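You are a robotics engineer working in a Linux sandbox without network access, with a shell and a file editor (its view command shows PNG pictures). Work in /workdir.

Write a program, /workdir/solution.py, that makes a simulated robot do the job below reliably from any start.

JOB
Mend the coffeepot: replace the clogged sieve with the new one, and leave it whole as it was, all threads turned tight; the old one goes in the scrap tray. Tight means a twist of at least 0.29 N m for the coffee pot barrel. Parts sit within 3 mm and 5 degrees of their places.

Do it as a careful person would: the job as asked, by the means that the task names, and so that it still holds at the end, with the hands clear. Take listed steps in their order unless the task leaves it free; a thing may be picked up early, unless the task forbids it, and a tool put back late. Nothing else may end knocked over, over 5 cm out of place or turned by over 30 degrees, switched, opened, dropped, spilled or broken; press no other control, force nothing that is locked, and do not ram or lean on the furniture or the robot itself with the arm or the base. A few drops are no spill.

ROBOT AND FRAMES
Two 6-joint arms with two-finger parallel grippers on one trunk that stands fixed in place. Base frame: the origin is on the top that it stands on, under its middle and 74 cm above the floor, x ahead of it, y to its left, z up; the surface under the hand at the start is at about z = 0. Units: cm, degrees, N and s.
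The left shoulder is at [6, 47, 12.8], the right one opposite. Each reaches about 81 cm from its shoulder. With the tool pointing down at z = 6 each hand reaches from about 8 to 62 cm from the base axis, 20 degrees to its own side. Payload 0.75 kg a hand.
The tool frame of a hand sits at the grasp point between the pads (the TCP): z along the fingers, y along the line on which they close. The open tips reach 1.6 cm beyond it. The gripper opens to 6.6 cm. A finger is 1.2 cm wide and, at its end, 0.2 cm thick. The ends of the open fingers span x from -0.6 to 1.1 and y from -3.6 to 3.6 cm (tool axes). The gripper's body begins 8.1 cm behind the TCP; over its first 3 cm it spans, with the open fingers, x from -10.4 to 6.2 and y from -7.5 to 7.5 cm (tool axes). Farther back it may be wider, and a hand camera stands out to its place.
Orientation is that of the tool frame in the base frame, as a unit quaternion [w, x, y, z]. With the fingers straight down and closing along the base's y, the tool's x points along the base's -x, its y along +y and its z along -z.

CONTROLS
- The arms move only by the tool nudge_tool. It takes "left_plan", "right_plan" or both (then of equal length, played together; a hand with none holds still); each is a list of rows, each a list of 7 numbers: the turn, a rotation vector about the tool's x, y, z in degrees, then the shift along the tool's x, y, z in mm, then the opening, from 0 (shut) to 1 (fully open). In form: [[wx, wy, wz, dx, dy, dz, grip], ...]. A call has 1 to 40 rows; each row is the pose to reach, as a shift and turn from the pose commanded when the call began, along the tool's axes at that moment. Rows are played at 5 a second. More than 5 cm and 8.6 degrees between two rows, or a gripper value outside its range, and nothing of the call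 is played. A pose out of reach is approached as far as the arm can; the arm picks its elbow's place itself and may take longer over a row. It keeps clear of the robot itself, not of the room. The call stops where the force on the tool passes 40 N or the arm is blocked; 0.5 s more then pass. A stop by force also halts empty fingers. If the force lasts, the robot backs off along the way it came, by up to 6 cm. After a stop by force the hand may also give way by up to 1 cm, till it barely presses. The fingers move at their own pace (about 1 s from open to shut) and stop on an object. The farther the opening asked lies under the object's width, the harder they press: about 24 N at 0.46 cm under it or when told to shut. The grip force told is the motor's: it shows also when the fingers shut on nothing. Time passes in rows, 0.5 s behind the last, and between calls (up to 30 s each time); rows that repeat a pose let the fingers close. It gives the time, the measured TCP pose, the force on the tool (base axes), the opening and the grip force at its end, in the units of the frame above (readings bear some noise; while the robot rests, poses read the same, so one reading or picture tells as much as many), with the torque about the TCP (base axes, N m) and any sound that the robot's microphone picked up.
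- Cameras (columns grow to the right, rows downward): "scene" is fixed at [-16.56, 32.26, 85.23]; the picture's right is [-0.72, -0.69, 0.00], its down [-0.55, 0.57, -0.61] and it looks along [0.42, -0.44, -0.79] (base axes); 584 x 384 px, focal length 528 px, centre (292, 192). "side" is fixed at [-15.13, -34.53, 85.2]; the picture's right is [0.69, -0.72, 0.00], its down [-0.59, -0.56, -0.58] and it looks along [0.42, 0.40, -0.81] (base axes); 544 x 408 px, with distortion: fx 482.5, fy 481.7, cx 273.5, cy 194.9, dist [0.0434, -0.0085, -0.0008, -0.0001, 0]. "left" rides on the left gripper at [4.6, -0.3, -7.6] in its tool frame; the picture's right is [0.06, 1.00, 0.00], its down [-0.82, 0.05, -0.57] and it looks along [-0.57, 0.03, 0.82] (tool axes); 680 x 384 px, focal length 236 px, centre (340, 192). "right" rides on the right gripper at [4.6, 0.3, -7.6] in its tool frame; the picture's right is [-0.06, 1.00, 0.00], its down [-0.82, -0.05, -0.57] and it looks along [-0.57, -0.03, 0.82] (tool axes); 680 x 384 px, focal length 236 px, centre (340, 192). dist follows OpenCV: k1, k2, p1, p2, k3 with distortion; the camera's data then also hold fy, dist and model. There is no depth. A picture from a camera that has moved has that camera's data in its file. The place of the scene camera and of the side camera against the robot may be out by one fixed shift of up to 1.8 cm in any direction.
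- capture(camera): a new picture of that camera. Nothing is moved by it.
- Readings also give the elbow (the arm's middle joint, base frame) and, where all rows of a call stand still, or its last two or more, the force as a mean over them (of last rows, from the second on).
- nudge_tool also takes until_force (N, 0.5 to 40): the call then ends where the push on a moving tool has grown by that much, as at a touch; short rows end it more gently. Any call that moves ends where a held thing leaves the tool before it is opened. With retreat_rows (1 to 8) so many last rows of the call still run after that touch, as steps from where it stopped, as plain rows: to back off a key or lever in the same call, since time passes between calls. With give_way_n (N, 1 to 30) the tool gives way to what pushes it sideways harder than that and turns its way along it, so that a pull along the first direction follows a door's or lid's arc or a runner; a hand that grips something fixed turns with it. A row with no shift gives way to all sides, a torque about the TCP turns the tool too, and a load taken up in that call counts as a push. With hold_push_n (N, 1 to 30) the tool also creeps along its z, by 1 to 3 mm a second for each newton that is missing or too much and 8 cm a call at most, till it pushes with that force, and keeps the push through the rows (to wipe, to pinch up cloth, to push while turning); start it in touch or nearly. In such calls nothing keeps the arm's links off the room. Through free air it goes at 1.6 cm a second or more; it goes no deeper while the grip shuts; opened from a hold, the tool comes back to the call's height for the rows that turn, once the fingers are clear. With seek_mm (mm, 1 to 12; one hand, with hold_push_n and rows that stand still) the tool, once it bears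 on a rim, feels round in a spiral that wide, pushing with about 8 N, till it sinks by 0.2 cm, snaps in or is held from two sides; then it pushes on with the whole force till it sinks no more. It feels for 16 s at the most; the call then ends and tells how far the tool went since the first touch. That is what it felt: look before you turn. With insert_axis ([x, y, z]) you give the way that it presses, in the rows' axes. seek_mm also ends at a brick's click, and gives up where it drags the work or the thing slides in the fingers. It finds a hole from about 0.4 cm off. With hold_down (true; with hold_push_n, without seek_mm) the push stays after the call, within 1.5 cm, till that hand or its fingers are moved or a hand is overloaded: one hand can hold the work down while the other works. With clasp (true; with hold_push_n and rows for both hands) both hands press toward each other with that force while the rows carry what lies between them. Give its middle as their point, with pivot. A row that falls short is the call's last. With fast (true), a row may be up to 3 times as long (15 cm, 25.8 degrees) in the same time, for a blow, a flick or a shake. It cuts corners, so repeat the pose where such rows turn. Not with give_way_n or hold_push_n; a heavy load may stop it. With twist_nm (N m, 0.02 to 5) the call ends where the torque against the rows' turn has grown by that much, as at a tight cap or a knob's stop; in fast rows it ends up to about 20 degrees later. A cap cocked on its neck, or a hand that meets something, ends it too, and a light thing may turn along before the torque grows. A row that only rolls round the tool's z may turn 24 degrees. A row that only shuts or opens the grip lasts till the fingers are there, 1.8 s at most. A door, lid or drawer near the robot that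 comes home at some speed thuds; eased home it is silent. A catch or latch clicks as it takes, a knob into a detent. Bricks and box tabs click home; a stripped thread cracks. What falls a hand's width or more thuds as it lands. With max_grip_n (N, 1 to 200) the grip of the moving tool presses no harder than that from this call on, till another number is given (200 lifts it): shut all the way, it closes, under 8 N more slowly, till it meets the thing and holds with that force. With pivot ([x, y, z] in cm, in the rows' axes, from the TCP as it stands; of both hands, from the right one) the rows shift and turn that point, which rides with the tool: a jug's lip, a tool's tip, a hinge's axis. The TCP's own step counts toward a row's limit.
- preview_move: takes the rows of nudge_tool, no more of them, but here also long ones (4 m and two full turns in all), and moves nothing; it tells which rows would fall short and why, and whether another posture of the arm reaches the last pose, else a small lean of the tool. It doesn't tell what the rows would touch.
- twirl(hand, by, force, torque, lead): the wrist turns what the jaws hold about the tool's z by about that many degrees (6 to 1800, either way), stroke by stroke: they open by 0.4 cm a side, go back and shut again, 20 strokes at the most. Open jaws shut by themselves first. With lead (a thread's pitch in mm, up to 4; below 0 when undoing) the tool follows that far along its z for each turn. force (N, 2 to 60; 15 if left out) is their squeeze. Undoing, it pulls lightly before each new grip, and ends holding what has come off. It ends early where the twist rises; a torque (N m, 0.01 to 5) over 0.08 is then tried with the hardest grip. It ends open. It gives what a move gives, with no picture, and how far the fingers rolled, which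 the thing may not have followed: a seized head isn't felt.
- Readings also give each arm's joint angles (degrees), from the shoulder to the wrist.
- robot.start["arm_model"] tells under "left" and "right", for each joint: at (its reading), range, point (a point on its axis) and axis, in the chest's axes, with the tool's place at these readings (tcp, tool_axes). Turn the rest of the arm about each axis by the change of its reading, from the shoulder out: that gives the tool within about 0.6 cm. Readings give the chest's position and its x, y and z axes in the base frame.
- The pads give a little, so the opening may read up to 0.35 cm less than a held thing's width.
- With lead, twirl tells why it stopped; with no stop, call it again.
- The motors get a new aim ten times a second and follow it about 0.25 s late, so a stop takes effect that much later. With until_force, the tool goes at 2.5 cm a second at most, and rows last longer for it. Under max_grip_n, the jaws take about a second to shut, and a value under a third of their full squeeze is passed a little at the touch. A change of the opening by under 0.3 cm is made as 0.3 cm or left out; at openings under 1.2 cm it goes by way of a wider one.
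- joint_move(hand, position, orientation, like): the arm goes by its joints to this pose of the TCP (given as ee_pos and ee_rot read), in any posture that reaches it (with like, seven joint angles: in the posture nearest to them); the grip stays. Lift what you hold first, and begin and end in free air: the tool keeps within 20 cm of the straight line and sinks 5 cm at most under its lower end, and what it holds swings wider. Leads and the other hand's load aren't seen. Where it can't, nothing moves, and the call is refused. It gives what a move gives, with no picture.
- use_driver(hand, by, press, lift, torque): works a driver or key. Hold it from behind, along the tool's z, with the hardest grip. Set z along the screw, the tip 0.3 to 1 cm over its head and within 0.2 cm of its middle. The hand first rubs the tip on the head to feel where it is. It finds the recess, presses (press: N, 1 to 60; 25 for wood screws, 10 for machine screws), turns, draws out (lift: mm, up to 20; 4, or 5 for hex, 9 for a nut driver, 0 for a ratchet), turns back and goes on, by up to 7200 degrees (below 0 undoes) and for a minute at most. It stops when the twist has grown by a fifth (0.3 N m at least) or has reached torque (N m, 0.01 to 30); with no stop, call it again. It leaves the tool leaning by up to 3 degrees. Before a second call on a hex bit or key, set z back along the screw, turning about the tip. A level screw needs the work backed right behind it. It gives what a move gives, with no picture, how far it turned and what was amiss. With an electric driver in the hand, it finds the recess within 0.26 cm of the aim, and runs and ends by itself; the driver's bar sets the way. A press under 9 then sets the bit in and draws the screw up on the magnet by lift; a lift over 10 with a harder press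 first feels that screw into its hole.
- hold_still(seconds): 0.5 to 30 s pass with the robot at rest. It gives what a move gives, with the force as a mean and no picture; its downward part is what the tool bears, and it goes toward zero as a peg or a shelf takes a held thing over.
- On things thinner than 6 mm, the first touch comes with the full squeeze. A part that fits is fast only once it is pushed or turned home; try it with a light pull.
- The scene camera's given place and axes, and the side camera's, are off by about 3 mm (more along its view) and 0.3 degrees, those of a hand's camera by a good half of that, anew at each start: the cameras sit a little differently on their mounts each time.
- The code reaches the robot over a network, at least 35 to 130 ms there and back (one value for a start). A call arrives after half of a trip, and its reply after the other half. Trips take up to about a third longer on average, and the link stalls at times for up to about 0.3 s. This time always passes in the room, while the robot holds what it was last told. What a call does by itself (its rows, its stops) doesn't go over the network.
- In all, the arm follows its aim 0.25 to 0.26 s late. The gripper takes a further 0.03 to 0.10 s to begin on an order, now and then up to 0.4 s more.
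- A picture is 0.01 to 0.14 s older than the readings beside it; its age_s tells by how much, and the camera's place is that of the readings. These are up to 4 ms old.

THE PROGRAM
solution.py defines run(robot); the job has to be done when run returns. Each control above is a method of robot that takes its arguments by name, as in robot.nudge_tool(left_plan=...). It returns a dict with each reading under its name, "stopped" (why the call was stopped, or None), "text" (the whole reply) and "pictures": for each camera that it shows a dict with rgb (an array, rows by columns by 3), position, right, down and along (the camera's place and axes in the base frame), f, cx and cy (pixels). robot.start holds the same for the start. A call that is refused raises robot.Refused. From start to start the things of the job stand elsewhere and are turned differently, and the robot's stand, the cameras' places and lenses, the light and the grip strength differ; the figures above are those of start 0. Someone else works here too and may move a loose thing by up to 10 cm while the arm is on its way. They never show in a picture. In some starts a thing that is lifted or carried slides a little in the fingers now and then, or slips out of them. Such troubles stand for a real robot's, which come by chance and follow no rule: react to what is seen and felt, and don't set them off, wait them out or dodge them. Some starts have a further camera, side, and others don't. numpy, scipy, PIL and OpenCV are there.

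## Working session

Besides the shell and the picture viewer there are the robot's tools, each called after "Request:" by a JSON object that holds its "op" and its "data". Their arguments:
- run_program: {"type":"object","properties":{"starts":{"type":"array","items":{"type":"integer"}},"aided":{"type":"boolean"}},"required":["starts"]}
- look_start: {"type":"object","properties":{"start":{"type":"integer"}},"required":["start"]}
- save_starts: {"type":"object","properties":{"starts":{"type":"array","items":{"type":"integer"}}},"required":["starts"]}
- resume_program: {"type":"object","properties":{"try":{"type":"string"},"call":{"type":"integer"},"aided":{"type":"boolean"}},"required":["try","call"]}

Start 0 reads:
time_s: 0.0
left_ee_pos: [30.94, 17.39, 29.87]
left_ee_rot: [-0.003, 0.0, 1.0, 0.004]
left_ft_force: [-1.0, -0.5, 0.2]
left_wrist_torque: [0.02, 0.06, 0.01]
left_width: 6.59
left_grip_force: 0.0
left_joint angles: [49.9, 8.0, 0.0, 66.2, 0.0, 106.5, 49.9]
left_elbow: [12.5, 39.3, 41.69]
right_ee_pos: [28.51, -5.64, 29.84]
right_ee_rot: [-0.003, 0.0, 1.0, -0.006]
right_ft_force: [0.8, 0.1, -0.2]
right_wrist_torque: [-0.05, 0.04, 0.04]
right_width: 6.59
right_grip_force: 0.1
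right_joint angles: [61.5, 33.6, 0.0, 25.7, 0.0, 121.5, 61.4]
right_elbow: [16.31, -28.09, 34.5]
chest position: [0.01, 0.03, 12.8]
chest axes: [[1.0, -0.0004, 0.0], [0.0004, 1.0, 0.0], [0.0, 0.0, 1.0]]
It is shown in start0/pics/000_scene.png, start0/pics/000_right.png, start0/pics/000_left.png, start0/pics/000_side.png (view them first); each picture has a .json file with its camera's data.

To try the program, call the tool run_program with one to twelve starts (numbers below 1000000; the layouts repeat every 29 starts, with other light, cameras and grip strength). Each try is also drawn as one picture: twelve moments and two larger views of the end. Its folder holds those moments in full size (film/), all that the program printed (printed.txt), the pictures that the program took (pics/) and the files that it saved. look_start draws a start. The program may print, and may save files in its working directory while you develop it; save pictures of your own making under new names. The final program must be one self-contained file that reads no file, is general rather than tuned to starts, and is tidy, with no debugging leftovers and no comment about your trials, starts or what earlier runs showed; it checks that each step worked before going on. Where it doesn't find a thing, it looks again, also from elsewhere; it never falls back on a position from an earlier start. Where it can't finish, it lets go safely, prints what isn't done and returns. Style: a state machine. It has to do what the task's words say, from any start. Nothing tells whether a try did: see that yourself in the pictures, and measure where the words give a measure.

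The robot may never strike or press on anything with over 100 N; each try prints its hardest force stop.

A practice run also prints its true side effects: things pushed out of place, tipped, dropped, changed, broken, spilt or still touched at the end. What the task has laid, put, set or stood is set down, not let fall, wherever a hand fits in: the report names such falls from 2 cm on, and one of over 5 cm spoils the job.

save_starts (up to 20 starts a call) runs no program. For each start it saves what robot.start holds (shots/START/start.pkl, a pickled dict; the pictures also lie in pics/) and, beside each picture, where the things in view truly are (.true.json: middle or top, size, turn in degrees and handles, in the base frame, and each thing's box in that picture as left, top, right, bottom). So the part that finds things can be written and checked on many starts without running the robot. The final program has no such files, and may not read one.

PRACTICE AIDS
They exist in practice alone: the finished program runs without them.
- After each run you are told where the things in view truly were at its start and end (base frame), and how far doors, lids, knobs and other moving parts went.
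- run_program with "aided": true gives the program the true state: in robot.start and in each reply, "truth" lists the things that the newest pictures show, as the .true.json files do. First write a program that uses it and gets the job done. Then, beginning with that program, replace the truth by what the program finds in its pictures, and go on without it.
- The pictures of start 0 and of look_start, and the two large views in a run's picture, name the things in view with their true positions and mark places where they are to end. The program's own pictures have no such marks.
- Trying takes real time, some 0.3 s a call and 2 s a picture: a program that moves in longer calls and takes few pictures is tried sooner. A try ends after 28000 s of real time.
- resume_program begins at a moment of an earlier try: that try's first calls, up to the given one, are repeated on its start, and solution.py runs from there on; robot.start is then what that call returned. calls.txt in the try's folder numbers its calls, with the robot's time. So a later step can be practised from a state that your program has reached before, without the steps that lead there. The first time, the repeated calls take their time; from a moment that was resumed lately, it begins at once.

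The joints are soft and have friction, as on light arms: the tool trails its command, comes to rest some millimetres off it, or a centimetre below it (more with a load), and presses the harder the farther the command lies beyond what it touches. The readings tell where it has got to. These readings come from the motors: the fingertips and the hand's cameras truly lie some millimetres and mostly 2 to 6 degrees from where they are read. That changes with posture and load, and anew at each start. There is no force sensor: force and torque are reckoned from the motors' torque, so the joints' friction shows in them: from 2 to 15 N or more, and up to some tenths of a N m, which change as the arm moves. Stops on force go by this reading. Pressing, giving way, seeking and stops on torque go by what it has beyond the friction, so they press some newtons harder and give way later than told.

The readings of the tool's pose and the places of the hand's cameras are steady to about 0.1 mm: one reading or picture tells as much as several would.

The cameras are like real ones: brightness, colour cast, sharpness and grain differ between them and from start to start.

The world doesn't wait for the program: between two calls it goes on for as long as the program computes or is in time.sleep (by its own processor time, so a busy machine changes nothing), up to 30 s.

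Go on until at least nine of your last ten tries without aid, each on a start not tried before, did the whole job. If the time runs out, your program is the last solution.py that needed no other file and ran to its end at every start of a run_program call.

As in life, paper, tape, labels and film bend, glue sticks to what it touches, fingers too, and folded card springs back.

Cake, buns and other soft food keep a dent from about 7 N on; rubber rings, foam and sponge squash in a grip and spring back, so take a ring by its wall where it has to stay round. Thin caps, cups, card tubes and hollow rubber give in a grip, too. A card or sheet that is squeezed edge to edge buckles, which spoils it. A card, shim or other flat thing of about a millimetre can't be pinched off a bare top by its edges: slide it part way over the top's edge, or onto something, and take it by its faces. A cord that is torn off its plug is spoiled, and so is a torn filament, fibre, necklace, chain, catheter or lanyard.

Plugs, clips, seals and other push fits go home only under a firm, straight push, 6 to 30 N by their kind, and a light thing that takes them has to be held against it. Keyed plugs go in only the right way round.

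```bash
cd /workdir; ls -laR . | head -50; cat start0/pics/*.json; nproc; free -g; python3 -c "import cv2, scipy, numpy; print(cv2.__version__, scipy.__version__, numpy.__version__)"; pip list 2>/dev/null
```

```text
.:
total 16
drwxr-xr-x  4 agent agent 4096 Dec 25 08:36 .
drwxr-xr-x 22 root  root  4096 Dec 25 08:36 ..
drwxr-xr-x  2 agent agent 4096 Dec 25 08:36 pics
drwxr-xr-x  3 agent agent 4096 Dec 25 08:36 start0

./pics:
total 8
drwxr-xr-x 2 agent agent 4096 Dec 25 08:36 .
drwxr-xr-x 4 agent agent 4096 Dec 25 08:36 ..

./start0:
total 12
drwxr-xr-x 3 agent agent 4096 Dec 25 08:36 .
drwxr-xr-x 4 agent agent 4096 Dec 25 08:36 ..
drwxr-xr-x 2 agent agent 4096 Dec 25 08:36 pics

./start0/pics:
total 1536
drwxr-xr-x 2 agent agent   4096 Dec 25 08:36 .
drwxr-xr-x 3 agent agent   4096 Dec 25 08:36 ..
-rw-r--r-- 1 agent agent    194 Jan  1  1970 000_left.json
-rw-r--r-- 1 agent agent 427450 Jan  1  1970 000_left.png
-rw-r--r-- 1 agent agent    196 Jan  1  1970 000_right.json
-rw-r--r-- 1 agent agent 384480 Jan  1  1970 000_right.png
-rw-r--r-- 1 agent agent    197 Jan  1  1970 000_scene.json
-rw-r--r-- 1 agent agent 365318 Jan  1  1970 000_scene.png
-rw-r--r-- 1 agent agent    274 Jan  1  1970 000_side.json
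-rw-r--r-- 1 agent agent 364378 Jan  1  1970 000_side.png
{"position": [26.29, 16.99, 37.52], "right": [-0.0603, 0.9982, 0.0104], "down": [0.821, 0.0436, 0.5692], "along": [0.5677, 0.0429, -0.8221], "f": 236.5, "cx": 340.0, "cy": 192.0, "age_s": 0.125}{"position": [24.0, -5.22, 37.48], "right": [0.0592, 0.9982, -0.0111], "down": [0.8202, -0.0422, 0.5706], "along": [0.5691, -0.0429, -0.8212], "f": 236.5, "cx": 340.0, "cy": 192.0, "age_s": 0.133}{"position": [-16.56, 32.26, 85.23], "right": [-0.7222, -0.6917, 0.0], "down": [-0.5489, 0.5731, -0.6085], "along": [0.4208, -0.4394, -0.7936], "f": 527.5, "cx": 292.0, "cy": 192.0, "age_s": 0.112}{"position": [-15.13, -34.53, 85.2], "right": [0.6907, -0.7232, 0.0], "down": [-0.5865, -0.5602, -0.5849], "along": [0.423, 0.404, -0.8111], "f": 482.5, "cx": 273.5, "cy": 194.9, "fy": 481.7, "dist": [0.0434, -0.0085, -0.0008, -0.0001, 0], "model": "radial", "age_s": 0.116}2
               total        used        free      shared  buff/cache   available
Mem:               3           0           3           0           0           3
Swap:              0           0           0
4.12.0 1.16.1 2.3.5
```

View /workdir/start0/pics/000_scene.png

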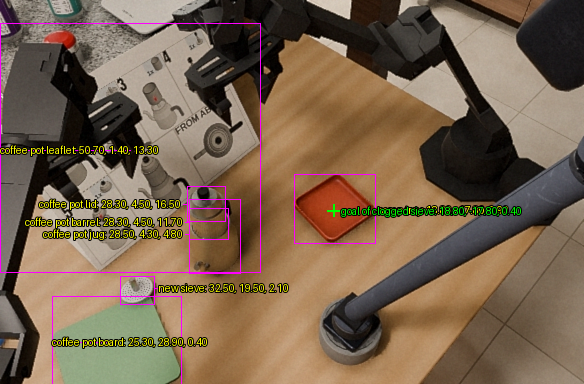

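View /workdir/start0/pics/000_right.png

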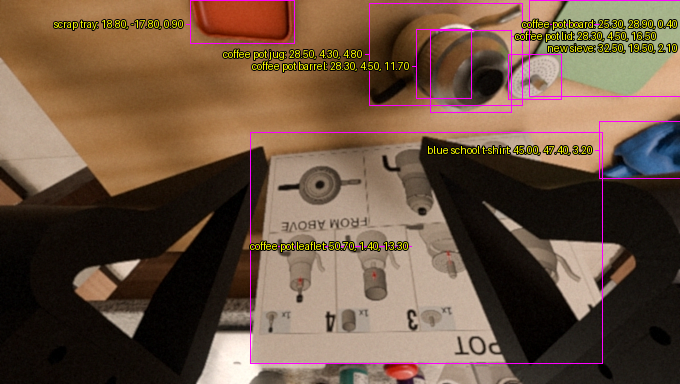

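View /workdir/start0/pics/000_left.png

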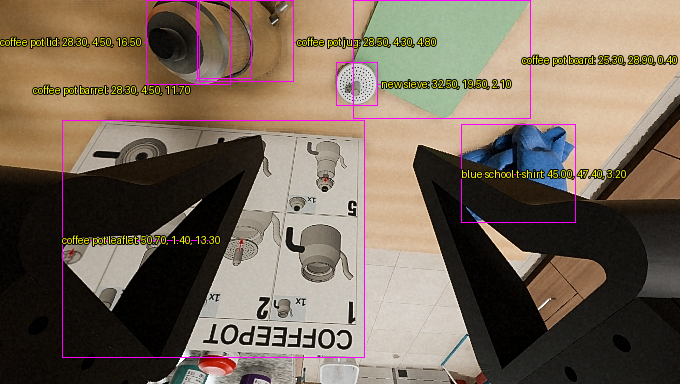

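View /workdir/start0/pics/000_side.png

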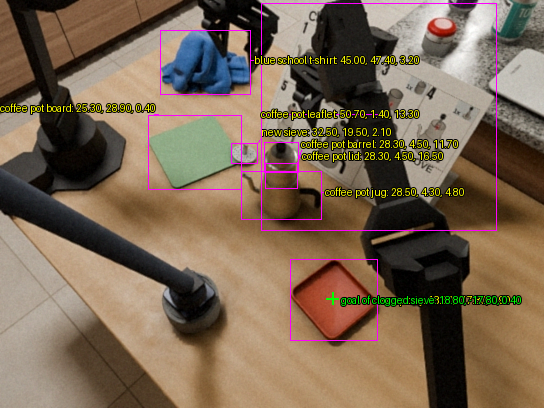

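Request:
{"op": "save_starts", "data": {"starts": [0,1,2,3,4,5,6,7,8,9,10,11,12,13,14,15,16,17,18,19]}}

```text
shots/0: start.pkl, pics/000_scene.true.json, pics/000_right.true.json, pics/000_left.true.json, pics/000_side.true.json
shots/1: start.pkl, pics/000_scene.true.json, pics/000_right.true.json, pics/000_left.true.json, pics/000_side.true.json
shots/2: start.pkl, pics/000_scene.true.json, pics/000_right.true.json, pics/000_left.true.json, pics/000_side.true.json
shots/3: start.pkl, pics/000_scene.true.json, pics/000_right.true.json, pics/000_left.true.json, pics/000_side.true.json
shots/4: start.pkl, pics/000_scene.true.json, pics/000_right.true.json, pics/000_left.true.json, pics/000_side.true.json
shots/5: start.pkl, pics/000_scene.true.json, pics/000_right.true.json, pics/000_left.true.json, pics/000_side.true.json
shots/6: start.pkl, pics/000_scene.true.json, pics/000_right.true.json, pics/000_left.true.json, pics/000_side.true.json
shots/7: start.pkl, pics/000_scene.true.json, pics/000_right.true.json, pics/000_left.true.json, pics/000_side.true.json
shots/8: start.pkl, pics/000_scene.true.json, pics/000_right.true.json, pics/000_left.true.json, pics/000_side.true.json
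shots/9: start.pkl, pics/000_scene.true.json, pics/000_right.true.json, pics/000_left.true.json, pics/000_side.true.json
shots/10: start.pkl, pics/000_scene.true.json, pics/000_right.true.json, pics/000_left.true.json, pics/000_side.true.json
shots/11: start.pkl, pics/000_scene.true.json, pics/000_right.true.json, pics/000_left.true.json, pics/000_side.true.json
shots/12: start.pkl, pics/000_scene.true.json, pics/000_right.true.json, pics/000_left.true.json, pics/000_side.true.json
shots/13: start.pkl, pics/000_scene.true.json, pics/000_right.true.json, pics/000_left.true.json, pics/000_side.true.json
shots/14: start.pkl, pics/000_scene.true.json, pics/000_right.true.json, pics/000_left.true.json, pics/000_side.true.json
shots/15: start.pkl, pics/000_scene.true.json, pics/000_right.true.json, pics/000_left.true.json, pics/000_side.true.json
shots/16: start.pkl, pics/000_scene.true.json, pics/000_right.true.json, pics/000_left.true.json, pics/000_side.true.json
shots/17: start.pkl, pics/000_scene.true.json, pics/000_right.true.json, pics/000_left.true.json, pics/000_side.true.json
shots/18: start.pkl, pics/000_scene.true.json, pics/000_right.true.json, pics/000_left.true.json, pics/000_side.true.json
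shots/19: start.pkl, pics/000_scene.true.json, pics/000_right.true.json, pics/000_left.true.json, pics/000_side.true.json
```

Request:
{"op": "save_starts", "data": {"starts": [20,21,22,23,24,25,26,27,28,29,30,31,32,33,34,35,36,37,38,39]}}

```text
shots/20: start.pkl, pics/000_scene.true.json, pics/000_right.true.json, pics/000_left.true.json, pics/000_side.true.json
shots/21: start.pkl, pics/000_scene.true.json, pics/000_right.true.json, pics/000_left.true.json, pics/000_side.true.json
shots/22: start.pkl, pics/000_scene.true.json, pics/000_right.true.json, pics/000_left.true.json, pics/000_side.true.json
shots/23: start.pkl, pics/000_scene.true.json, pics/000_right.true.json, pics/000_left.true.json, pics/000_side.true.json
shots/24: start.pkl, pics/000_scene.true.json, pics/000_right.true.json, pics/000_left.true.json, pics/000_side.true.json
shots/25: start.pkl, pics/000_scene.true.json, pics/000_right.true.json, pics/000_left.true.json, pics/000_side.true.json
shots/26: start.pkl, pics/000_scene.true.json, pics/000_right.true.json, pics/000_left.true.json, pics/000_side.true.json
shots/27: start.pkl, pics/000_scene.true.json, pics/000_right.true.json, pics/000_left.true.json, pics/000_side.true.json
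shots/28: start.pkl, pics/000_scene.true.json, pics/000_right.true.json, pics/000_left.true.json, pics/000_side.true.json
shots/29: start.pkl, pics/000_scene.true.json, pics/000_right.true.json, pics/000_left.true.json, pics/000_side.true.json
shots/30: start.pkl, pics/000_scene.true.json, pics/000_right.true.json, pics/000_left.true.json, pics/000_side.true.json
shots/31: start.pkl, pics/000_scene.true.json, pics/000_right.true.json, pics/000_left.true.json, pics/000_side.true.json
shots/32: start.pkl, pics/000_scene.true.json, pics/000_right.true.json, pics/000_left.true.json, pics/000_side.true.json
shots/33: start.pkl, pics/000_scene.true.json, pics/000_right.true.json, pics/000_left.true.json, pics/000_side.true.json
shots/34: start.pkl, pics/000_scene.true.json, pics/000_right.true.json, pics/000_left.true.json, pics/000_side.true.json
shots/35: start.pkl, pics/000_scene.true.json, pics/000_right.true.json, pics/000_left.true.json, pics/000_side.true.json
shots/36: start.pkl, pics/000_scene.true.json, pics/000_right.true.json, pics/000_left.true.json, pics/000_side.true.json
shots/37: start.pkl, pics/000_scene.true.json, pics/000_right.true.json, pics/000_left.true.json, pics/000_side.true.json
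shots/38: start.pkl, pics/000_scene.true.json, pics/000_right.true.json, pics/000_left.true.json, pics/000_side.true.json
shots/39: start.pkl, pics/000_scene.true.json, pics/000_right.true.json, pics/000_left.true.json, pics/000_side.true.json
```

```bash
cd /workdir; ls shots/0/pics; cat shots/0/pics/000_side.true.json; echo; python3 -c "
import pickle
s=pickle.load(open('shots/0/start.pkl','rb'))
for k,v in s.items():
    if k=='pictures':
        for c,p in v.items():
            print(c,{a:(b if a!='rgb' else b.shape) for a,b in p.items()})
    else: print(k,repr(v))
"
```

```text
000_left.json
000_left.png
000_left.true.json
000_right.json
000_right.png
000_right.true.json
000_scene.json
000_scene.png
000_scene.true.json
000_side.json
000_side.png
000_side.true.json
{"time_s": 0.0, "things": [{"name": "coffee pot jug", "centre": [28.5, 4.3, 4.8], "size": [17.0, 8.6, 9.5], "yaw": -59.0, "tilt": 0, "foot_top_z": [0.0, 9.5], "box": [241, 171, 321, 219]}, {"name": "new sieve", "centre": [32.5, 19.5, 2.1], "size": [5.9, 5.9, 3.1], "yaw": 23.0, "tilt": 12, "foot_top_z": [-0.3, 4.5], "box": [231, 143, 257, 163]}, {"name": "coffee pot lid", "centre": [28.3, 4.5, 16.5], "size": [6.2, 6.2, 4.6], "yaw": -59.0, "tilt": 0, "foot_top_z": [14.2, 18.8], "box": [264, 142, 298, 172]}, {"name": "coffee pot barrel", "centre": [28.3, 4.5, 11.7], "size": [6.0, 6.0, 6.2], "yaw": -59.0, "tilt": 0, "foot_top_z": [8.6, 14.8], "box": [265, 163, 297, 188]}, {"name": "pasado scrap", "top": [18.8, -17.8, 0.4], "size": [11.4, 11.4], "yaw": -98.0}, {"name": "coffee pot leaflet", "centre": [50.7, 1.4, 13.3], "size": [42.0, 19.3, 26.5], "yaw": -88.0, "tilt": 0, "foot_top_z": [0.0, 26.5], "box": [261, 3, 496, 230]}, {"name": "coffee pot board", "centre": [25.3, 28.9, 0.4], "size": [17.0, 17.0, 0.8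], "yaw": -107.0, "tilt": 0, "foot_top_z": [0.0, 0.8], "box": [148, 115, 241, 189]}, {"name": "scrap tray", "centre": [18.8, -17.8, 0.9], "size": [12.0, 12.0, 1.8], "yaw": -98.0, "tilt": 0, "foot_top_z": [0.0, 1.8], "box": [290, 259, 377, 340]}, {"name": "blue school t-shirt", "centre": [45.0, 47.4, 3.2], "corners": [[49.8, 35.6, 0.8], [54.9, 43.0, 0.2], [38.0, 57.4, 0.4], [34.9, 52.5, 0.4]], "top_z": 11.1, "own_corners": [[37.1, 46.9, 0.1], [44.3, 47.8, 0.1], [50.0, 37.6, 0.1], [39.5, 55.1, 0.1]], "lies_open": 0.2, "neck": [53.4, 45.2, 0.5], "box": [160, 30, 250, 94]}]}
stopped None
text 'time_s: 0.0\nleft_ee_pos: [30.94, 17.39, 29.87]\nleft_ee_rot: [-0.003, 0.0, 1.0, 0.004]\nleft_ft_force: [-1.0, -0.5, 0.2]\nleft_wrist_torque: [0.02, 0.06, 0.01]\nleft_width: 6.59\nleft_grip_force: 0.0\nleft_joint angles: [49.9, 8.0, 0.0, 66.2, 0.0, 106.5, 49.9]\nleft_elbow: [12.5, 39.3, 41.69]\nright_ee_pos: [28.51, -5.64, 29.84]\nright_ee_rot: [-0.003, 0.0, 1.0, -0.006]\nright_ft_force: [0.8, 0.1, -0.2]\nright_wrist_torque: [-0.05, 0.04, 0.04]\nright_width: 6.59\nright_grip_force: 0.1\nright_joint angles: [61.5, 33.6, 0.0, 25.7, 0.0, 121.5, 61.4]\nright_elbow: [16.31, -28.09, 34.5]\nchest position: [0.01, 0.03, 12.8]\nchest axes: [[1.0, -0.0004, 0.0], [0.0004, 1.0, 0.0], [0.0, 0.0, 1.0]]'
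time_s 0.0
left_ee_pos [30.94, 17.39, 29.87]
left_ee_rot [-0.003, 0.0, 1.0, 0.004]
left_ft_force [-1.0, -0.5, 0.2]
left_wrist_torque [0.02, 0.06, 0.01]
left_width 6.59
left_grip_force 0.0
left_joint angles [49.9, 8.0, 0.0, 66.2, 0.0, 106.5, 49.9]
left_elbow [12.5, 39.3, 41.69]
right_ee_pos [28.51, -5.64, 29.84]
right_ee_rot [-0.003, 0.0, 1.0, -0.006]
right_ft_force [0.8, 0.1, -0.2]
right_wrist_torque [-0.05, 0.04, 0.04]
right_width 6.59
right_grip_force 0.1
right_joint angles [61.5, 33.6, 0.0, 25.7, 0.0, 121.5, 61.4]
right_elbow [16.31, -28.09, 34.5]
chest position [0.01, 0.03, 12.8]
chest axes [[1.0, -0.0004, 0.0], [0.0004, 1.0, 0.0], [0.0, 0.0, 1.0]]
scene {'position': array([-16.56,  32.26,  85.23]), 'right': array([-0.7222, -0.6917,  0.    ]), 'down': array([-0.5489,  0.5731, -0.6085]), 'along': array([ 0.4208, -0.4394, -0.7936]), 'f': 527.5, 'cx': 292.0, 'cy': 192.0, 'age_s': 0.112, 'rgb': (384, 584, 3)}
right {'position': array([24.  , -5.22, 37.48]), 'right': array([ 0.0592,  0.9982, -0.0111]), 'down': array([ 0.8202, -0.0422,  0.5706]), 'along': array([ 0.5691, -0.0429, -0.8212]), 'f': 236.5, 'cx': 340.0, 'cy': 192.0, 'age_s': 0.133, 'rgb': (384, 680, 3)}
left {'position': array([26.29, 16.99, 37.52]), 'right': array([-0.0603,  0.9982,  0.0104]), 'down': array([0.821 , 0.0436, 0.5692]), 'along': array([ 0.5677,  0.0429, -0.8221]), 'f': 236.5, 'cx': 340.0, 'cy': 192.0, 'age_s': 0.125, 'rgb': (384, 680, 3)}
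side {'position': array([-15.13, -34.53,  85.2 ]), 'right': array([ 0.6907, -0.7232,  0.    ]), 'down': array([-0.5865, -0.5602, -0.5849]), 'along': array([ 0.423 ,  0.404 , -0.8111]), 'f': 482.5, 'cx': 273.5, 'cy': 194.9, 'fy': 481.7, 'dist': array([ 0.0434, -0.0085, -0.0008, -0.0001,  0.    ]), 'model': 'radial', 'age_s': 0.116, 'rgb': (408, 544, 3)}
arm_model {'left': {'at': [49.91, 7.99, 0.0, 66.22, 0.04, 106.51, 49.89], 'range': [[-175.0, 175.0], [-104.0, 70.0], [0.0, 0.0], [2.0, 178.0], [-175.0, 175.0], [-105.0, 126.0], [-175.0, 175.0]], 'point': [[6.0, 47.0, -4.8], [6.0, 47.0, 0.0], [6.0, 47.0, 0.0], [12.48, 39.3, 28.89], [24.88, 24.58, 34.33], [31.07, 17.21, 37.05], [30.98, 17.31, 26.58]], 'axis': [[0.0, 0.0, -1.0], [0.765, 0.644, 0.0], [0.0, 0.0, 0.0], [0.765, 0.644, 0.0], [-0.6197, 0.7362, -0.2721], [0.7652, 0.6438, -0.0007], [0.0086, -0.0092, 0.9999]], 'slides': [False, False, False, False, False, False, False], 'tcp': [30.91, 17.4, 17.08], 'tool_axes': [[-1.0, -0.0002, 0.0078], [-0.0002, 1.0, 0.0092], [-0.0078, 0.0092, -0.9999]]}, 'right': {'at': [61.46, 33.62, 0.0, 25.66, 0.01, 121.49, 61.4], 'range': [[-175.0, 175.0], [-104.0, 70.0], [0.0, 0.0], [2.0, 178.0], [-175.0, 175.0], [-105.0, 126.0], [-175.0, 175.0]], 'point': [[6.0, -47.0, -4.8], [6.0, -47.0, 0.0], [6.0, -47.0, 0.0], [16.3, -28.05, 21.69], [24.52, -12.95, 31.9], [28.63, -5.39, 37.01], [28.56, -5.52, 26.54]], 'axis': [[0.0, 0.0, 1.0], [-0.8785, 0.4777, 0.0], [0.0, 0.0, 0.0], [-0.8785, 0.4777, 0.0], [0.4107, 0.7552, 0.5108], [-0.8785, 0.4777, 0.0001], [-0.0065, -0.0117, -0.9999]], 'slides': [False, False, False, False, False, False, False], 'tcp': [28.5, -5.63, 17.04], 'tool_axes': [[-1.0, -0.0003, 0.0057], [-0.0004, 0.9999, -0.0117], [-0.0057, -0.0117, -0.9999]]}}
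```

```bash
cd /workdir; python3 -c "
import json,glob,pickle
for i in range(40):
    d={}
    for f in glob.glob(f'shots/{i}/pics/*.true.json'):
        for t in json.load(open(f))['things']: d[t['name']]=t
    s=pickle.load(open(f'shots/{i}/start.pkl','rb'))
    print(i,list(s['pictures']), s['left_ee_pos'], s['right_ee_pos'], s['arm_model']['left']['point'][1], s['chest position'], s['pictures']['scene']['position'],s['pictures']['scene']['f'],s['pictures']['scene']['rgb'].shape)
    for n,t in sorted(d.items()):
        print('    ',n,t.get('centre',t.get('top')),t.get('size'),t.get('yaw'),t.get('tilt'),t.get('foot_top_z'))
" > all.txt; head -150 all.txt
```

```text
0 ['scene', 'right', 'left', 'side'] [30.94, 17.39, 29.87] [28.51, -5.64, 29.84] [6.0, 47.0, 0.0] [0.01, 0.03, 12.8] [-16.56  32.26  85.23] 527.5 (384, 584, 3)
     blue school t-shirt [45.0, 47.4, 3.2] None None None None
     coffee pot barrel [28.3, 4.5, 11.7] [6.0, 6.0, 6.2] -59.0 0 [8.6, 14.8]
     coffee pot board [25.3, 28.9, 0.4] [17.0, 17.0, 0.8] -107.0 0 [0.0, 0.8]
     coffee pot jug [28.5, 4.3, 4.8] [17.0, 8.6, 9.5] -59.0 0 [0.0, 9.5]
     coffee pot leaflet [50.7, 1.4, 13.3] [42.0, 19.3, 26.5] -88.0 0 [0.0, 26.5]
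     coffee pot lid [28.3, 4.5, 16.5] [6.2, 6.2, 4.6] -59.0 0 [14.2, 18.8]
     new sieve [32.5, 19.5, 2.1] [5.9, 5.9, 3.1] 23.0 12 [-0.3, 4.5]
     pasado scrap [18.8, -17.8, 0.4] [11.4, 11.4] -98.0 None None
     scrap tray [18.8, -17.8, 0.9] [12.0, 12.0, 1.8] -98.0 0 [0.0, 1.8]
1 ['scene', 'right', 'left', 'side'] [25.99, 12.94, 32.61] [26.85, -10.9, 29.9] [6.0, 47.0, 0.0] [-0.0, -0.01, 12.8] [-21.4  -57.74  60.32] 437.1 (384, 584, 3)
     coffee pot barrel [19.6, 1.7, 11.7] [6.0, 6.0, 6.2] -129.0 0 [8.6, 14.8]
     coffee pot board [20.8, 25.5, 0.4] [17.0, 17.0, 0.8] -91.0 0 [0.0, 0.8]
     coffee pot jug [19.4, 1.5, 4.8] [17.0, 8.6, 9.5] -129.0 0 [0.0, 9.5]
     coffee pot leaflet [48.2, 5.1, 13.3] [42.0, 19.3, 26.5] -87.0 0 [0.0, 26.5]
     coffee pot lid [19.6, 1.7, 16.5] [6.2, 6.2, 4.6] -129.0 0 [14.2, 18.8]
     new sieve [18.4, 19.2, 2.4] [5.9, 5.9, 3.1] 50.0 0 [0.8, 3.9]
     pasado scrap [22.3, -19.3, 0.4] [11.4, 11.4] -96.0 None None
     scrap tray [22.3, -19.3, 0.9] [12.0, 12.0, 1.8] -96.0 0 [0.0, 1.8]
2 ['scene', 'right', 'left', 'side'] [26.98, 10.81, 29.84] [27.49, -9.34, 29.88] [6.0, 47.0, 0.0] [-0.01, 0.0, 12.79] [85.47 20.59 69.13] 426.8 (384, 584, 3)
     coffee pot barrel [23.6, 1.3, 11.7] [6.0, 6.0, 6.2] -100.0 0 [8.6, 14.8]
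     coffee pot board [30.1, 23.2, 0.4] [17.0, 17.0, 0.8] -96.0 0 [0.0, 0.8]
     coffee pot jug [23.5, 1.1, 4.8] [17.0, 8.6, 9.5] -100.0 0 [0.0, 9.5]
     coffee pot leaflet [55.6, 3.0, 13.3] [42.0, 19.3, 26.5] -89.0 0 [0.0, 26.5]
     coffee pot lid [23.6, 1.3, 16.5] [6.2, 6.2, 4.6] -100.0 0 [14.2, 18.8]
     new sieve [39.0, 22.8, 2.3] [5.9, 5.9, 3.1] 89.0 17 [-0.1, 4.7]
     pasado scrap [25.1, -22.8, 0.4] [11.4, 11.4] -108.0 None None
     scrap tray [25.1, -22.8, 0.9] [12.0, 12.0, 1.8] -108.0 0 [0.0, 1.8]
3 ['scene', 'right', 'left', 'side'] [31.22, 16.8, 29.97] [31.21, -16.71, 29.92] [6.0, 47.0, 0.0] [-0.0, 0.0, 12.8] [-6.89 11.27 96.08] 430.3 (384, 584, 3)
     blue school t-shirt [50.0, 42.4, 3.2] None None None None
     coffee pot barrel [28.3, 0.0, 11.7] [6.0, 6.0, 6.2] -85.0 0 [8.6, 14.8]
     coffee pot board [28.0, 22.6, 0.4] [17.0, 17.0, 0.8] -59.0 0 [0.0, 0.8]
     coffee pot jug [28.3, -0.3, 4.8] [17.0, 8.6, 9.5] -85.0 0 [0.0, 9.5]
     coffee pot leaflet [55.3, 0.3, 13.3] [42.0, 19.3, 26.5] -93.0 0 [0.0, 26.5]
     coffee pot lid [28.3, 0.0, 16.5] [6.2, 6.2, 4.6] -85.0 0 [14.2, 18.8]
     new sieve [22.2, 24.5, 2.4] [5.9, 5.9, 3.1] 154.0 0 [0.8, 3.9]
     pasado scrap [25.7, -23.2, 0.4] [11.4, 11.4] -104.0 None None
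     scrap tray [25.7, -23.2, 0.9] [12.0, 12.0, 1.8] -104.0 0 [0.0, 1.8]
4 ['scene', 'right', 'left', 'side'] [26.87, 11.01, 29.87] [28.01, -7.69, 29.89] [6.0, 47.0, 0.0] [-0.01, 0.01, 12.8] [ 31.33 -59.31  76.39] 486.8 (384, 584, 3)
     coffee pot barrel [18.8, 1.3, 11.7] [6.0, 6.0, 6.2] -93.0 0 [8.6, 14.8]
     coffee pot board [22.0, 29.7, 0.4] [17.0, 17.0, 0.8] -82.0 0 [0.0, 0.8]
     coffee pot jug [18.8, 1.0, 4.8] [17.0, 8.6, 9.5] -93.0 0 [0.0, 9.5]
     coffee pot leaflet [49.4, 10.7, 13.3] [42.0, 19.3, 26.5] -92.0 0 [0.0, 26.5]
     coffee pot lid [18.8, 1.3, 16.5] [6.2, 6.2, 4.6] -93.0 0 [14.2, 18.8]
     new sieve [30.6, 21.8, 2.2] [5.9, 5.9, 3.1] -131.0 15 [-0.3, 4.8]
     pasado scrap [18.9, -19.0, 0.4] [11.4, 11.4] -94.0 None None
     scrap tray [18.9, -19.0, 0.9] [12.0, 12.0, 1.8] -94.0 0 [0.0, 1.8]
5 ['scene', 'right', 'left', 'side'] [26.53, 11.85, 29.9] [26.89, -10.95, 29.86] [6.0, 47.0, 0.0] [0.01, 0.01, 12.82] [ 60.26 -63.55  61.42] 485.3 (384, 584, 3)
     coffee pot barrel [25.1, -0.1, 11.7] [6.0, 6.0, 6.2] -153.0 0 [8.6, 14.8]
     coffee pot board [28.5, 22.7, 0.4] [17.0, 17.0, 0.8] -97.0 0 [0.0, 0.8]
     coffee pot jug [24.9, -0.2, 4.8] [17.0, 8.6, 9.5] -153.0 0 [0.0, 9.5]
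     coffee pot leaflet [54.7, -9.3, 13.3] [42.0, 19.3, 26.5] -79.0 0 [0.0, 26.5]
     coffee pot lid [25.1, -0.1, 16.5] [6.2, 6.2, 4.6] -153.0 0 [14.2, 18.8]
     new sieve [37.4, 22.2, 2.3] [5.9, 5.9, 3.1] 31.0 17 [-0.4, 5.0]
     pasado scrap [28.0, -21.9, 0.4] [11.4, 11.4] -92.0 None None
     scrap tray [28.0, -21.9, 0.9] [12.0, 12.0, 1.8] -92.0 0 [0.0, 1.8]
6 ['scene', 'right', 'left', 'side'] [27.43, 9.53, 29.89] [31.23, -16.76, 29.91] [6.0, 47.0, 0.0] [0.0, 0.01, 12.8] [ 75.11 -67.98 105.83] 527.5 (384, 584, 3)
     coffee pot barrel [30.7, -4.4, 11.7] [6.0, 6.0, 6.2] -72.0 0 [8.6, 14.8]
     coffee pot board [29.8, 23.5, 0.4] [17.0, 17.0, 0.8] -94.0 0 [0.0, 0.8]
     coffee pot jug [30.7, -4.7, 4.8] [17.0, 8.6, 9.5] -72.0 0 [0.0, 9.5]
     coffee pot leaflet [55.4, 7.5, 13.3] [42.0, 19.3, 26.5] -104.0 0 [0.0, 26.5]
     coffee pot lid [30.7, -4.4, 16.5] [6.2, 6.2, 4.6] -72.0 0 [14.2, 18.8]
     new sieve [35.2, 20.0, 2.4] [5.9, 5.9, 3.1] -84.0 0 [0.8, 3.9]
     pasado scrap [27.2, -23.1, 0.4] [11.4, 11.4] -86.0 None None
     scrap tray [27.2, -23.1, 0.9] [12.0, 12.0, 1.8] -86.0 0 [0.0, 1.8]
7 ['scene', 'right', 'left', 'side'] [30.91, 17.43, 29.93] [27.2, -10.12, 29.91] [6.0, 47.0, 0.0] [0.01, -0.0, 12.8] [ -0.13 -16.31  99.55] 512.4 (384, 584, 3)
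     blue school t-shirt [50.0, 42.4, 3.2] None None None None
     coffee pot barrel [32.2, 2.0, 11.7] [6.0, 6.0, 6.2] -124.0 0 [8.6, 14.8]
     coffee pot board [25.4, 24.2, 0.4] [17.0, 17.0, 0.8] -108.0 0 [0.0, 0.8]
     coffee pot jug [32.0, 1.8, 4.8] [17.0, 8.6, 9.5] -124.0 0 [0.0, 9.5]
     coffee pot leaflet [55.1, -1.7, 13.3] [42.0, 19.3, 26.5] -97.0 0 [0.0, 26.5]
     coffee pot lid [32.2, 2.0, 16.5] [6.2, 6.2, 4.6] -124.0 0 [14.2, 18.8]
     new sieve [20.1, 27.4, 2.4] [5.9, 5.9, 3.1] -56.0 0 [0.8, 3.9]
     pasado scrap [30.1, -21.9, 0.4] [11.4, 11.4] -100.0 None None
     scrap tray [30.1, -21.9, 0.9] [12.0, 12.0, 1.8] -100.0 0 [0.0, 1.8]
8 ['scene', 'right', 'left', 'side'] [27.38, 9.61, 29.91] [29.77, -19.22, 29.93] [6.0, 47.0, 0.0] [-0.02, 0.01, 12.79] [-16.88  17.23 127.59] 527.5 (384, 584, 3)
     coffee pot barrel [35.1, -4.5, 11.7] [6.0, 6.0, 6.2] -110.0 0 [8.6, 14.8]
     coffee pot board [29.2, 23.2, 0.4] [17.0, 17.0, 0.8] -79.0 0 [0.0, 0.8]
     coffee pot jug [35.0, -4.8, 4.8] [17.0, 8.6, 9.5] -110.0 0 [0.0, 9.5]
     coffee pot leaflet [54.3, -2.9, 13.3] [42.0, 19.3, 26.5] -89.0 0 [0.0, 26.5]
     coffee pot lid [35.1, -4.5, 16.5] [6.2, 6.2, 4.6] -110.0 0 [14.2, 18.8]
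     new sieve [25.5, 20.2, 2.4] [5.9, 5.9, 3.1] -113.0 0 [0.8, 3.9]
     pasado scrap [22.8, -25.0, 0.4] [11.4, 11.4] -86.0 None None
     scrap tray [22.8, -25.0, 0.9] [12.0, 12.0, 1.8] -86.0 0 [0.0, 1.8]
9 ['scene', 'right', 'left', 'side'] [28.92, 20.54, 29.96] [28.28, -6.48, 29.78] [6.0, 47.0, 0.0] [-0.0, 0.0, 12.81] [ -46.05 -107.33  108.27] 527.5 (384, 584, 3)
     blue school t-shirt [45.0, 47.4, 3.2] None None None None
     coffee pot barrel [28.5, 5.4, 11.7] [6.0, 6.0, 6.2] -114.0 0 [8.6, 14.8]
     coffee pot board [25.3, 31.3, 0.4] [17.0, 17.0, 0.8] -68.0 0 [0.0, 0.8]
     coffee pot jug [28.4, 5.1, 4.8] [17.0, 8.6, 9.5] -114.0 0 [0.0, 9.5]
     coffee pot leaflet [49.2, 11.2, 13.3] [42.0, 19.3, 26.5] -85.0 0 [0.0, 26.5]
     coffee pot lid [28.5, 5.4, 16.5] [6.2, 6.2, 4.6] -114.0 0 [14.2, 18.8]
     new sieve [19.4, 27.9, 2.4] [5.9, 5.9, 3.1] 39.0 0 [0.8, 3.9]
     pasado scrap [19.5, -16.1, 0.4] [11.4, 11.4] -57.0 None None
     scrap tray [19.5, -16.1, 0.9] [12.0, 12.0, 1.8] -57.0 0 [0.0, 1.8]
10 ['scene', 'right', 'left', 'side'] [26.6, 11.65, 29.93] [27.36, -9.76, 29.85] [6.0, 47.0, 0.0] [0.02, -0.01, 12.82] [ -3.22 -14.06  97.64] 425.5 (384, 584, 3)
     coffee pot barrel [33.1, 1.5, 11.7] [6.0, 6.0, 6.2] -131.0 0 [8.6, 14.8]
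     coffee pot board [25.6, 26.4, 0.4] [17.0, 17.0, 0.8] -111.0 0 [0.0, 0.8]
     coffee pot jug [32.9, 1.3, 4.8] [17.0, 8.6, 9.5] -131.0 0 [0.0, 9.5]
     coffee pot leaflet [55.8, 4.2, 13.3] [42.0, 19.3, 26.5] -85.0 0 [0.0, 26.5]
     coffee pot lid [33.1, 1.5, 16.5] [6.2, 6.2, 4.6] -131.0 0 [14.2, 18.8]
     new sieve [20.3, 26.7, 2.4] [5.9, 5.9, 3.1] -4.0 0 [0.8, 3.9]
     pasado scrap [25.1, -22.1, 0.4] [11.4, 11.4] -116.0 None None
     scrap tray [25.1, -22.1, 0.9] [12.0, 12.0, 1.8] -116.0 0 [0.0, 1.8]
11 ['scene', 'right', 'left', 'side'] [27.65, 8.96, 29.82] [25.8, -13.27, 29.91] [6.0, 47.0, 0.0] [-0.0, 0.01, 12.81] [-16.15 -40.78  76.01] 445.1 (384, 584, 3)
     coffee pot barrel [30.8, -0.4, 11.7] [6.0, 6.0, 6.2] -118.0 0 [8.6, 14.8]
     coffee pot board [26.6, 22.1, 0.4] [17.0, 17.0, 0.8] -121.0 0 [0.0, 0.8]
     coffee pot jug [30.7, -0.6, 4.8] [17.0, 8.6, 9.5] -118.0 0 [0.0, 9.5]
     coffee pot leaflet [54.4, -3.8, 13.3] [42.0, 19.3, 26.5] -98.0 0 [0.0, 26.5]
     coffee pot lid [30.8, -0.4, 16.5] [6.2, 6.2, 4.6] -118.0 0 [14.2, 18.8]
     new sieve [27.9, 23.4, 2.4] [5.9, 5.9, 3.1] -87.0 0 [0.8, 3.9]
     pasado scrap [24.8, -20.9, 0.4] [11.4, 11.4] -89.0 None None
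     scrap tray [24.8, -20.9, 0.9] [12.0, 12.0, 1.8] -89.0 0 [0.0, 1.8]
12 ['scene', 'right', 'left', 'side'] [27.61, 22.17, 29.97] [30.06, -47.01, 32.59] [6.0, 47.0, 0.0] [-0.01, 0.02, 12.79] [-28.98 -69.02  68.35] 500.1 (384, 584, 3)
     blue school t-shirt [45.0, 47.4, 3.2] None None None None
     coffee pot barrel [18.4, 6.1, 11.7] [6.0, 6.0, 6.2] -140.0 0 [8.6, 14.8]
     coffee pot board [24.7, 25.7, 0.4] [17.0, 17.0, 0.8] -93.0 0 [0.0, 0.8]
     coffee pot jug [18.2, 5.9, 4.8] [17.0, 8.6, 9.5] -140.0 0 [0.0, 9.5]
     coffee pot leaflet [47.4, 7.1, 13.3] [42.0, 19.3, 26.5] -93.0 0 [0.0, 26.5]
     coffee pot lid [18.4, 6.1, 16.5] [6.2, 6.2, 4.6] -140.0 0 [14.2, 18.8]
     new sieve [26.4, 23.6, 2.4] [5.9, 5.9, 3.1] -98.0 0 [0.8, 3.9]
     pasado scrap [17.2, -19.5, 0.4] [11.4, 11.4] -62.0 None None
     scrap tray [17.2, -19.5, 0.9] [12.0, 12.0, 1.8] -62.0 0 [0.0, 1.8]
13 ['scene', 'right', 'left', 'side'] [26.03, 12.91, 29.91] [27.62, -8.89, 29.81] [6.0, 47.0, 0.0] [0.01, -0.01, 12.79] [ 46.53 -96.59  80.07] 527.5 (384, 584, 3)
     coffee pot barrel [35.5, 1.8, 11.7] [6.0, 6.0, 6.2] -88.0 0 [8.6, 14.8]
     coffee pot board [28.4, 24.9, 0.4] [17.0, 17.0, 0.8] -72.0 0 [0.0, 0.8]
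     coffee pot jug [35.5, 1.5, 4.8] [17.0, 8.6, 9.5] -88.0 0 [0.0, 9.5]
     coffee pot leaflet [54.1, -0.1, 13.3] [42.0, 19.3, 26.5] -96.0 0 [0.0, 26.5]
     coffee pot lid [35.5, 1.8, 16.5] [6.2, 6.2, 4.6] -88.0 0 [14.2, 18.8]
     new sieve [26.8, 22.7, 2.4] [5.9, 5.9, 3.1] -125.0 0 [0.8, 3.9]
     pasado scrap [23.6, -22.1, 0.4] [11.4, 11.4] -104.0 None None
     scrap tray [23.6, -22.1, 0.9] [12.0, 12.0, 1.8] -104.0 0 [0.0, 1.8]
14 ['scene', 'right', 'left', 'side'] [27.79, 8.41, 29.86] [29.5, -19.66, 29.98] [6.0, 47.0, 0.0] [0.01, -0.0, 12.8] [-34.62 -95.47 134.56] 527.5 (384, 584, 3)
     coffee pot barrel [22.2, -3.9, 11.7] [6.0, 6.0, 6.2] -123.0 0 [8.6, 14.8]
     coffee pot board [27.0, 21.8, 0.4] [17.0, 17.0, 0.8] -79.0 0 [0.0, 0.8]
     coffee pot jug [22.1, -4.1, 4.8] [17.0, 8.6, 9.5] -123.0 0 [0.0, 9.5]
     coffee pot leaflet [50.5, -2.9, 13.3] [42.0, 19.3, 26.5] -89.0 0 [0.0, 26.5]
     coffee pot lid [22.2, -3.9, 16.5] [6.2, 6.2, 4.6] -123.0 0 [14.2, 18.8]
     new sieve [32.3, 18.9, 2.4] [5.9, 5.9, 3.1] 115.0 0 [0.8, 3.9]
     pasado scrap [23.4, -23.5, 0.4] [11.4, 11.4] -86.0 None None
     scrap tray [23.4, -23.5, 0.9] [12.0, 12.0, 1.8] -86.0 0 [0.0, 1.8]
15 ['scene', 'right', 'left', 'side'] [27.72, 8.65, 29.85] [30.36, -18.28, 29.94] [6.0, 47.0, 0.0] [0.01, 0.01, 12.79] [-19.37 -18.79 127.  ] 527.5 (384, 584, 3)
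     coffee pot barrel [25.2, -1.6, 11.7] [6.0, 6.0, 6.2] -24.0 0 [8.6, 14.8]
     coffee pot board [26.5, 21.5, 0.4] [17.0, 17.0, 0.8] -83.0 0 [0.0, 0.8]
     coffee pot jug [25.5, -1.7, 4.8] [17.0, 8.6, 9.5] -24.0 0 [0.0, 9.5]
     coffee pot leaflet [49.3, -9.9, 13.3] [42.0, 19.3, 26.5] -92.0 0 [0.0, 26.5]
     coffee pot lid [25.2, -1.6, 16.5] [6.2, 6.2, 4.6] -24.0 0 [14.2, 18.8]
     new sieve [21.2, 15.8, 2.4] [5.9, 5.9, 3.1] -111.0 0 [0.8, 3.9]
     pasado scrap [22.7, -21.4, 0.4] [11.4, 11.4] -113.0 None None
     scrap tray [22.7, -21.4, 0.9] [12.0, 12.0, 1.8] -113.0 0 [0.0, 1.8]
16 ['scene', 'right', 'left', 'side'] [25.66, 13.53, 29.89] [28.33, -6.33, 29.77] [6.0, 47.0, 0.0] [0.0, 0.01, 12.81] [-35.33 -35.64  73.61] 496.0 (384, 584, 3)
```

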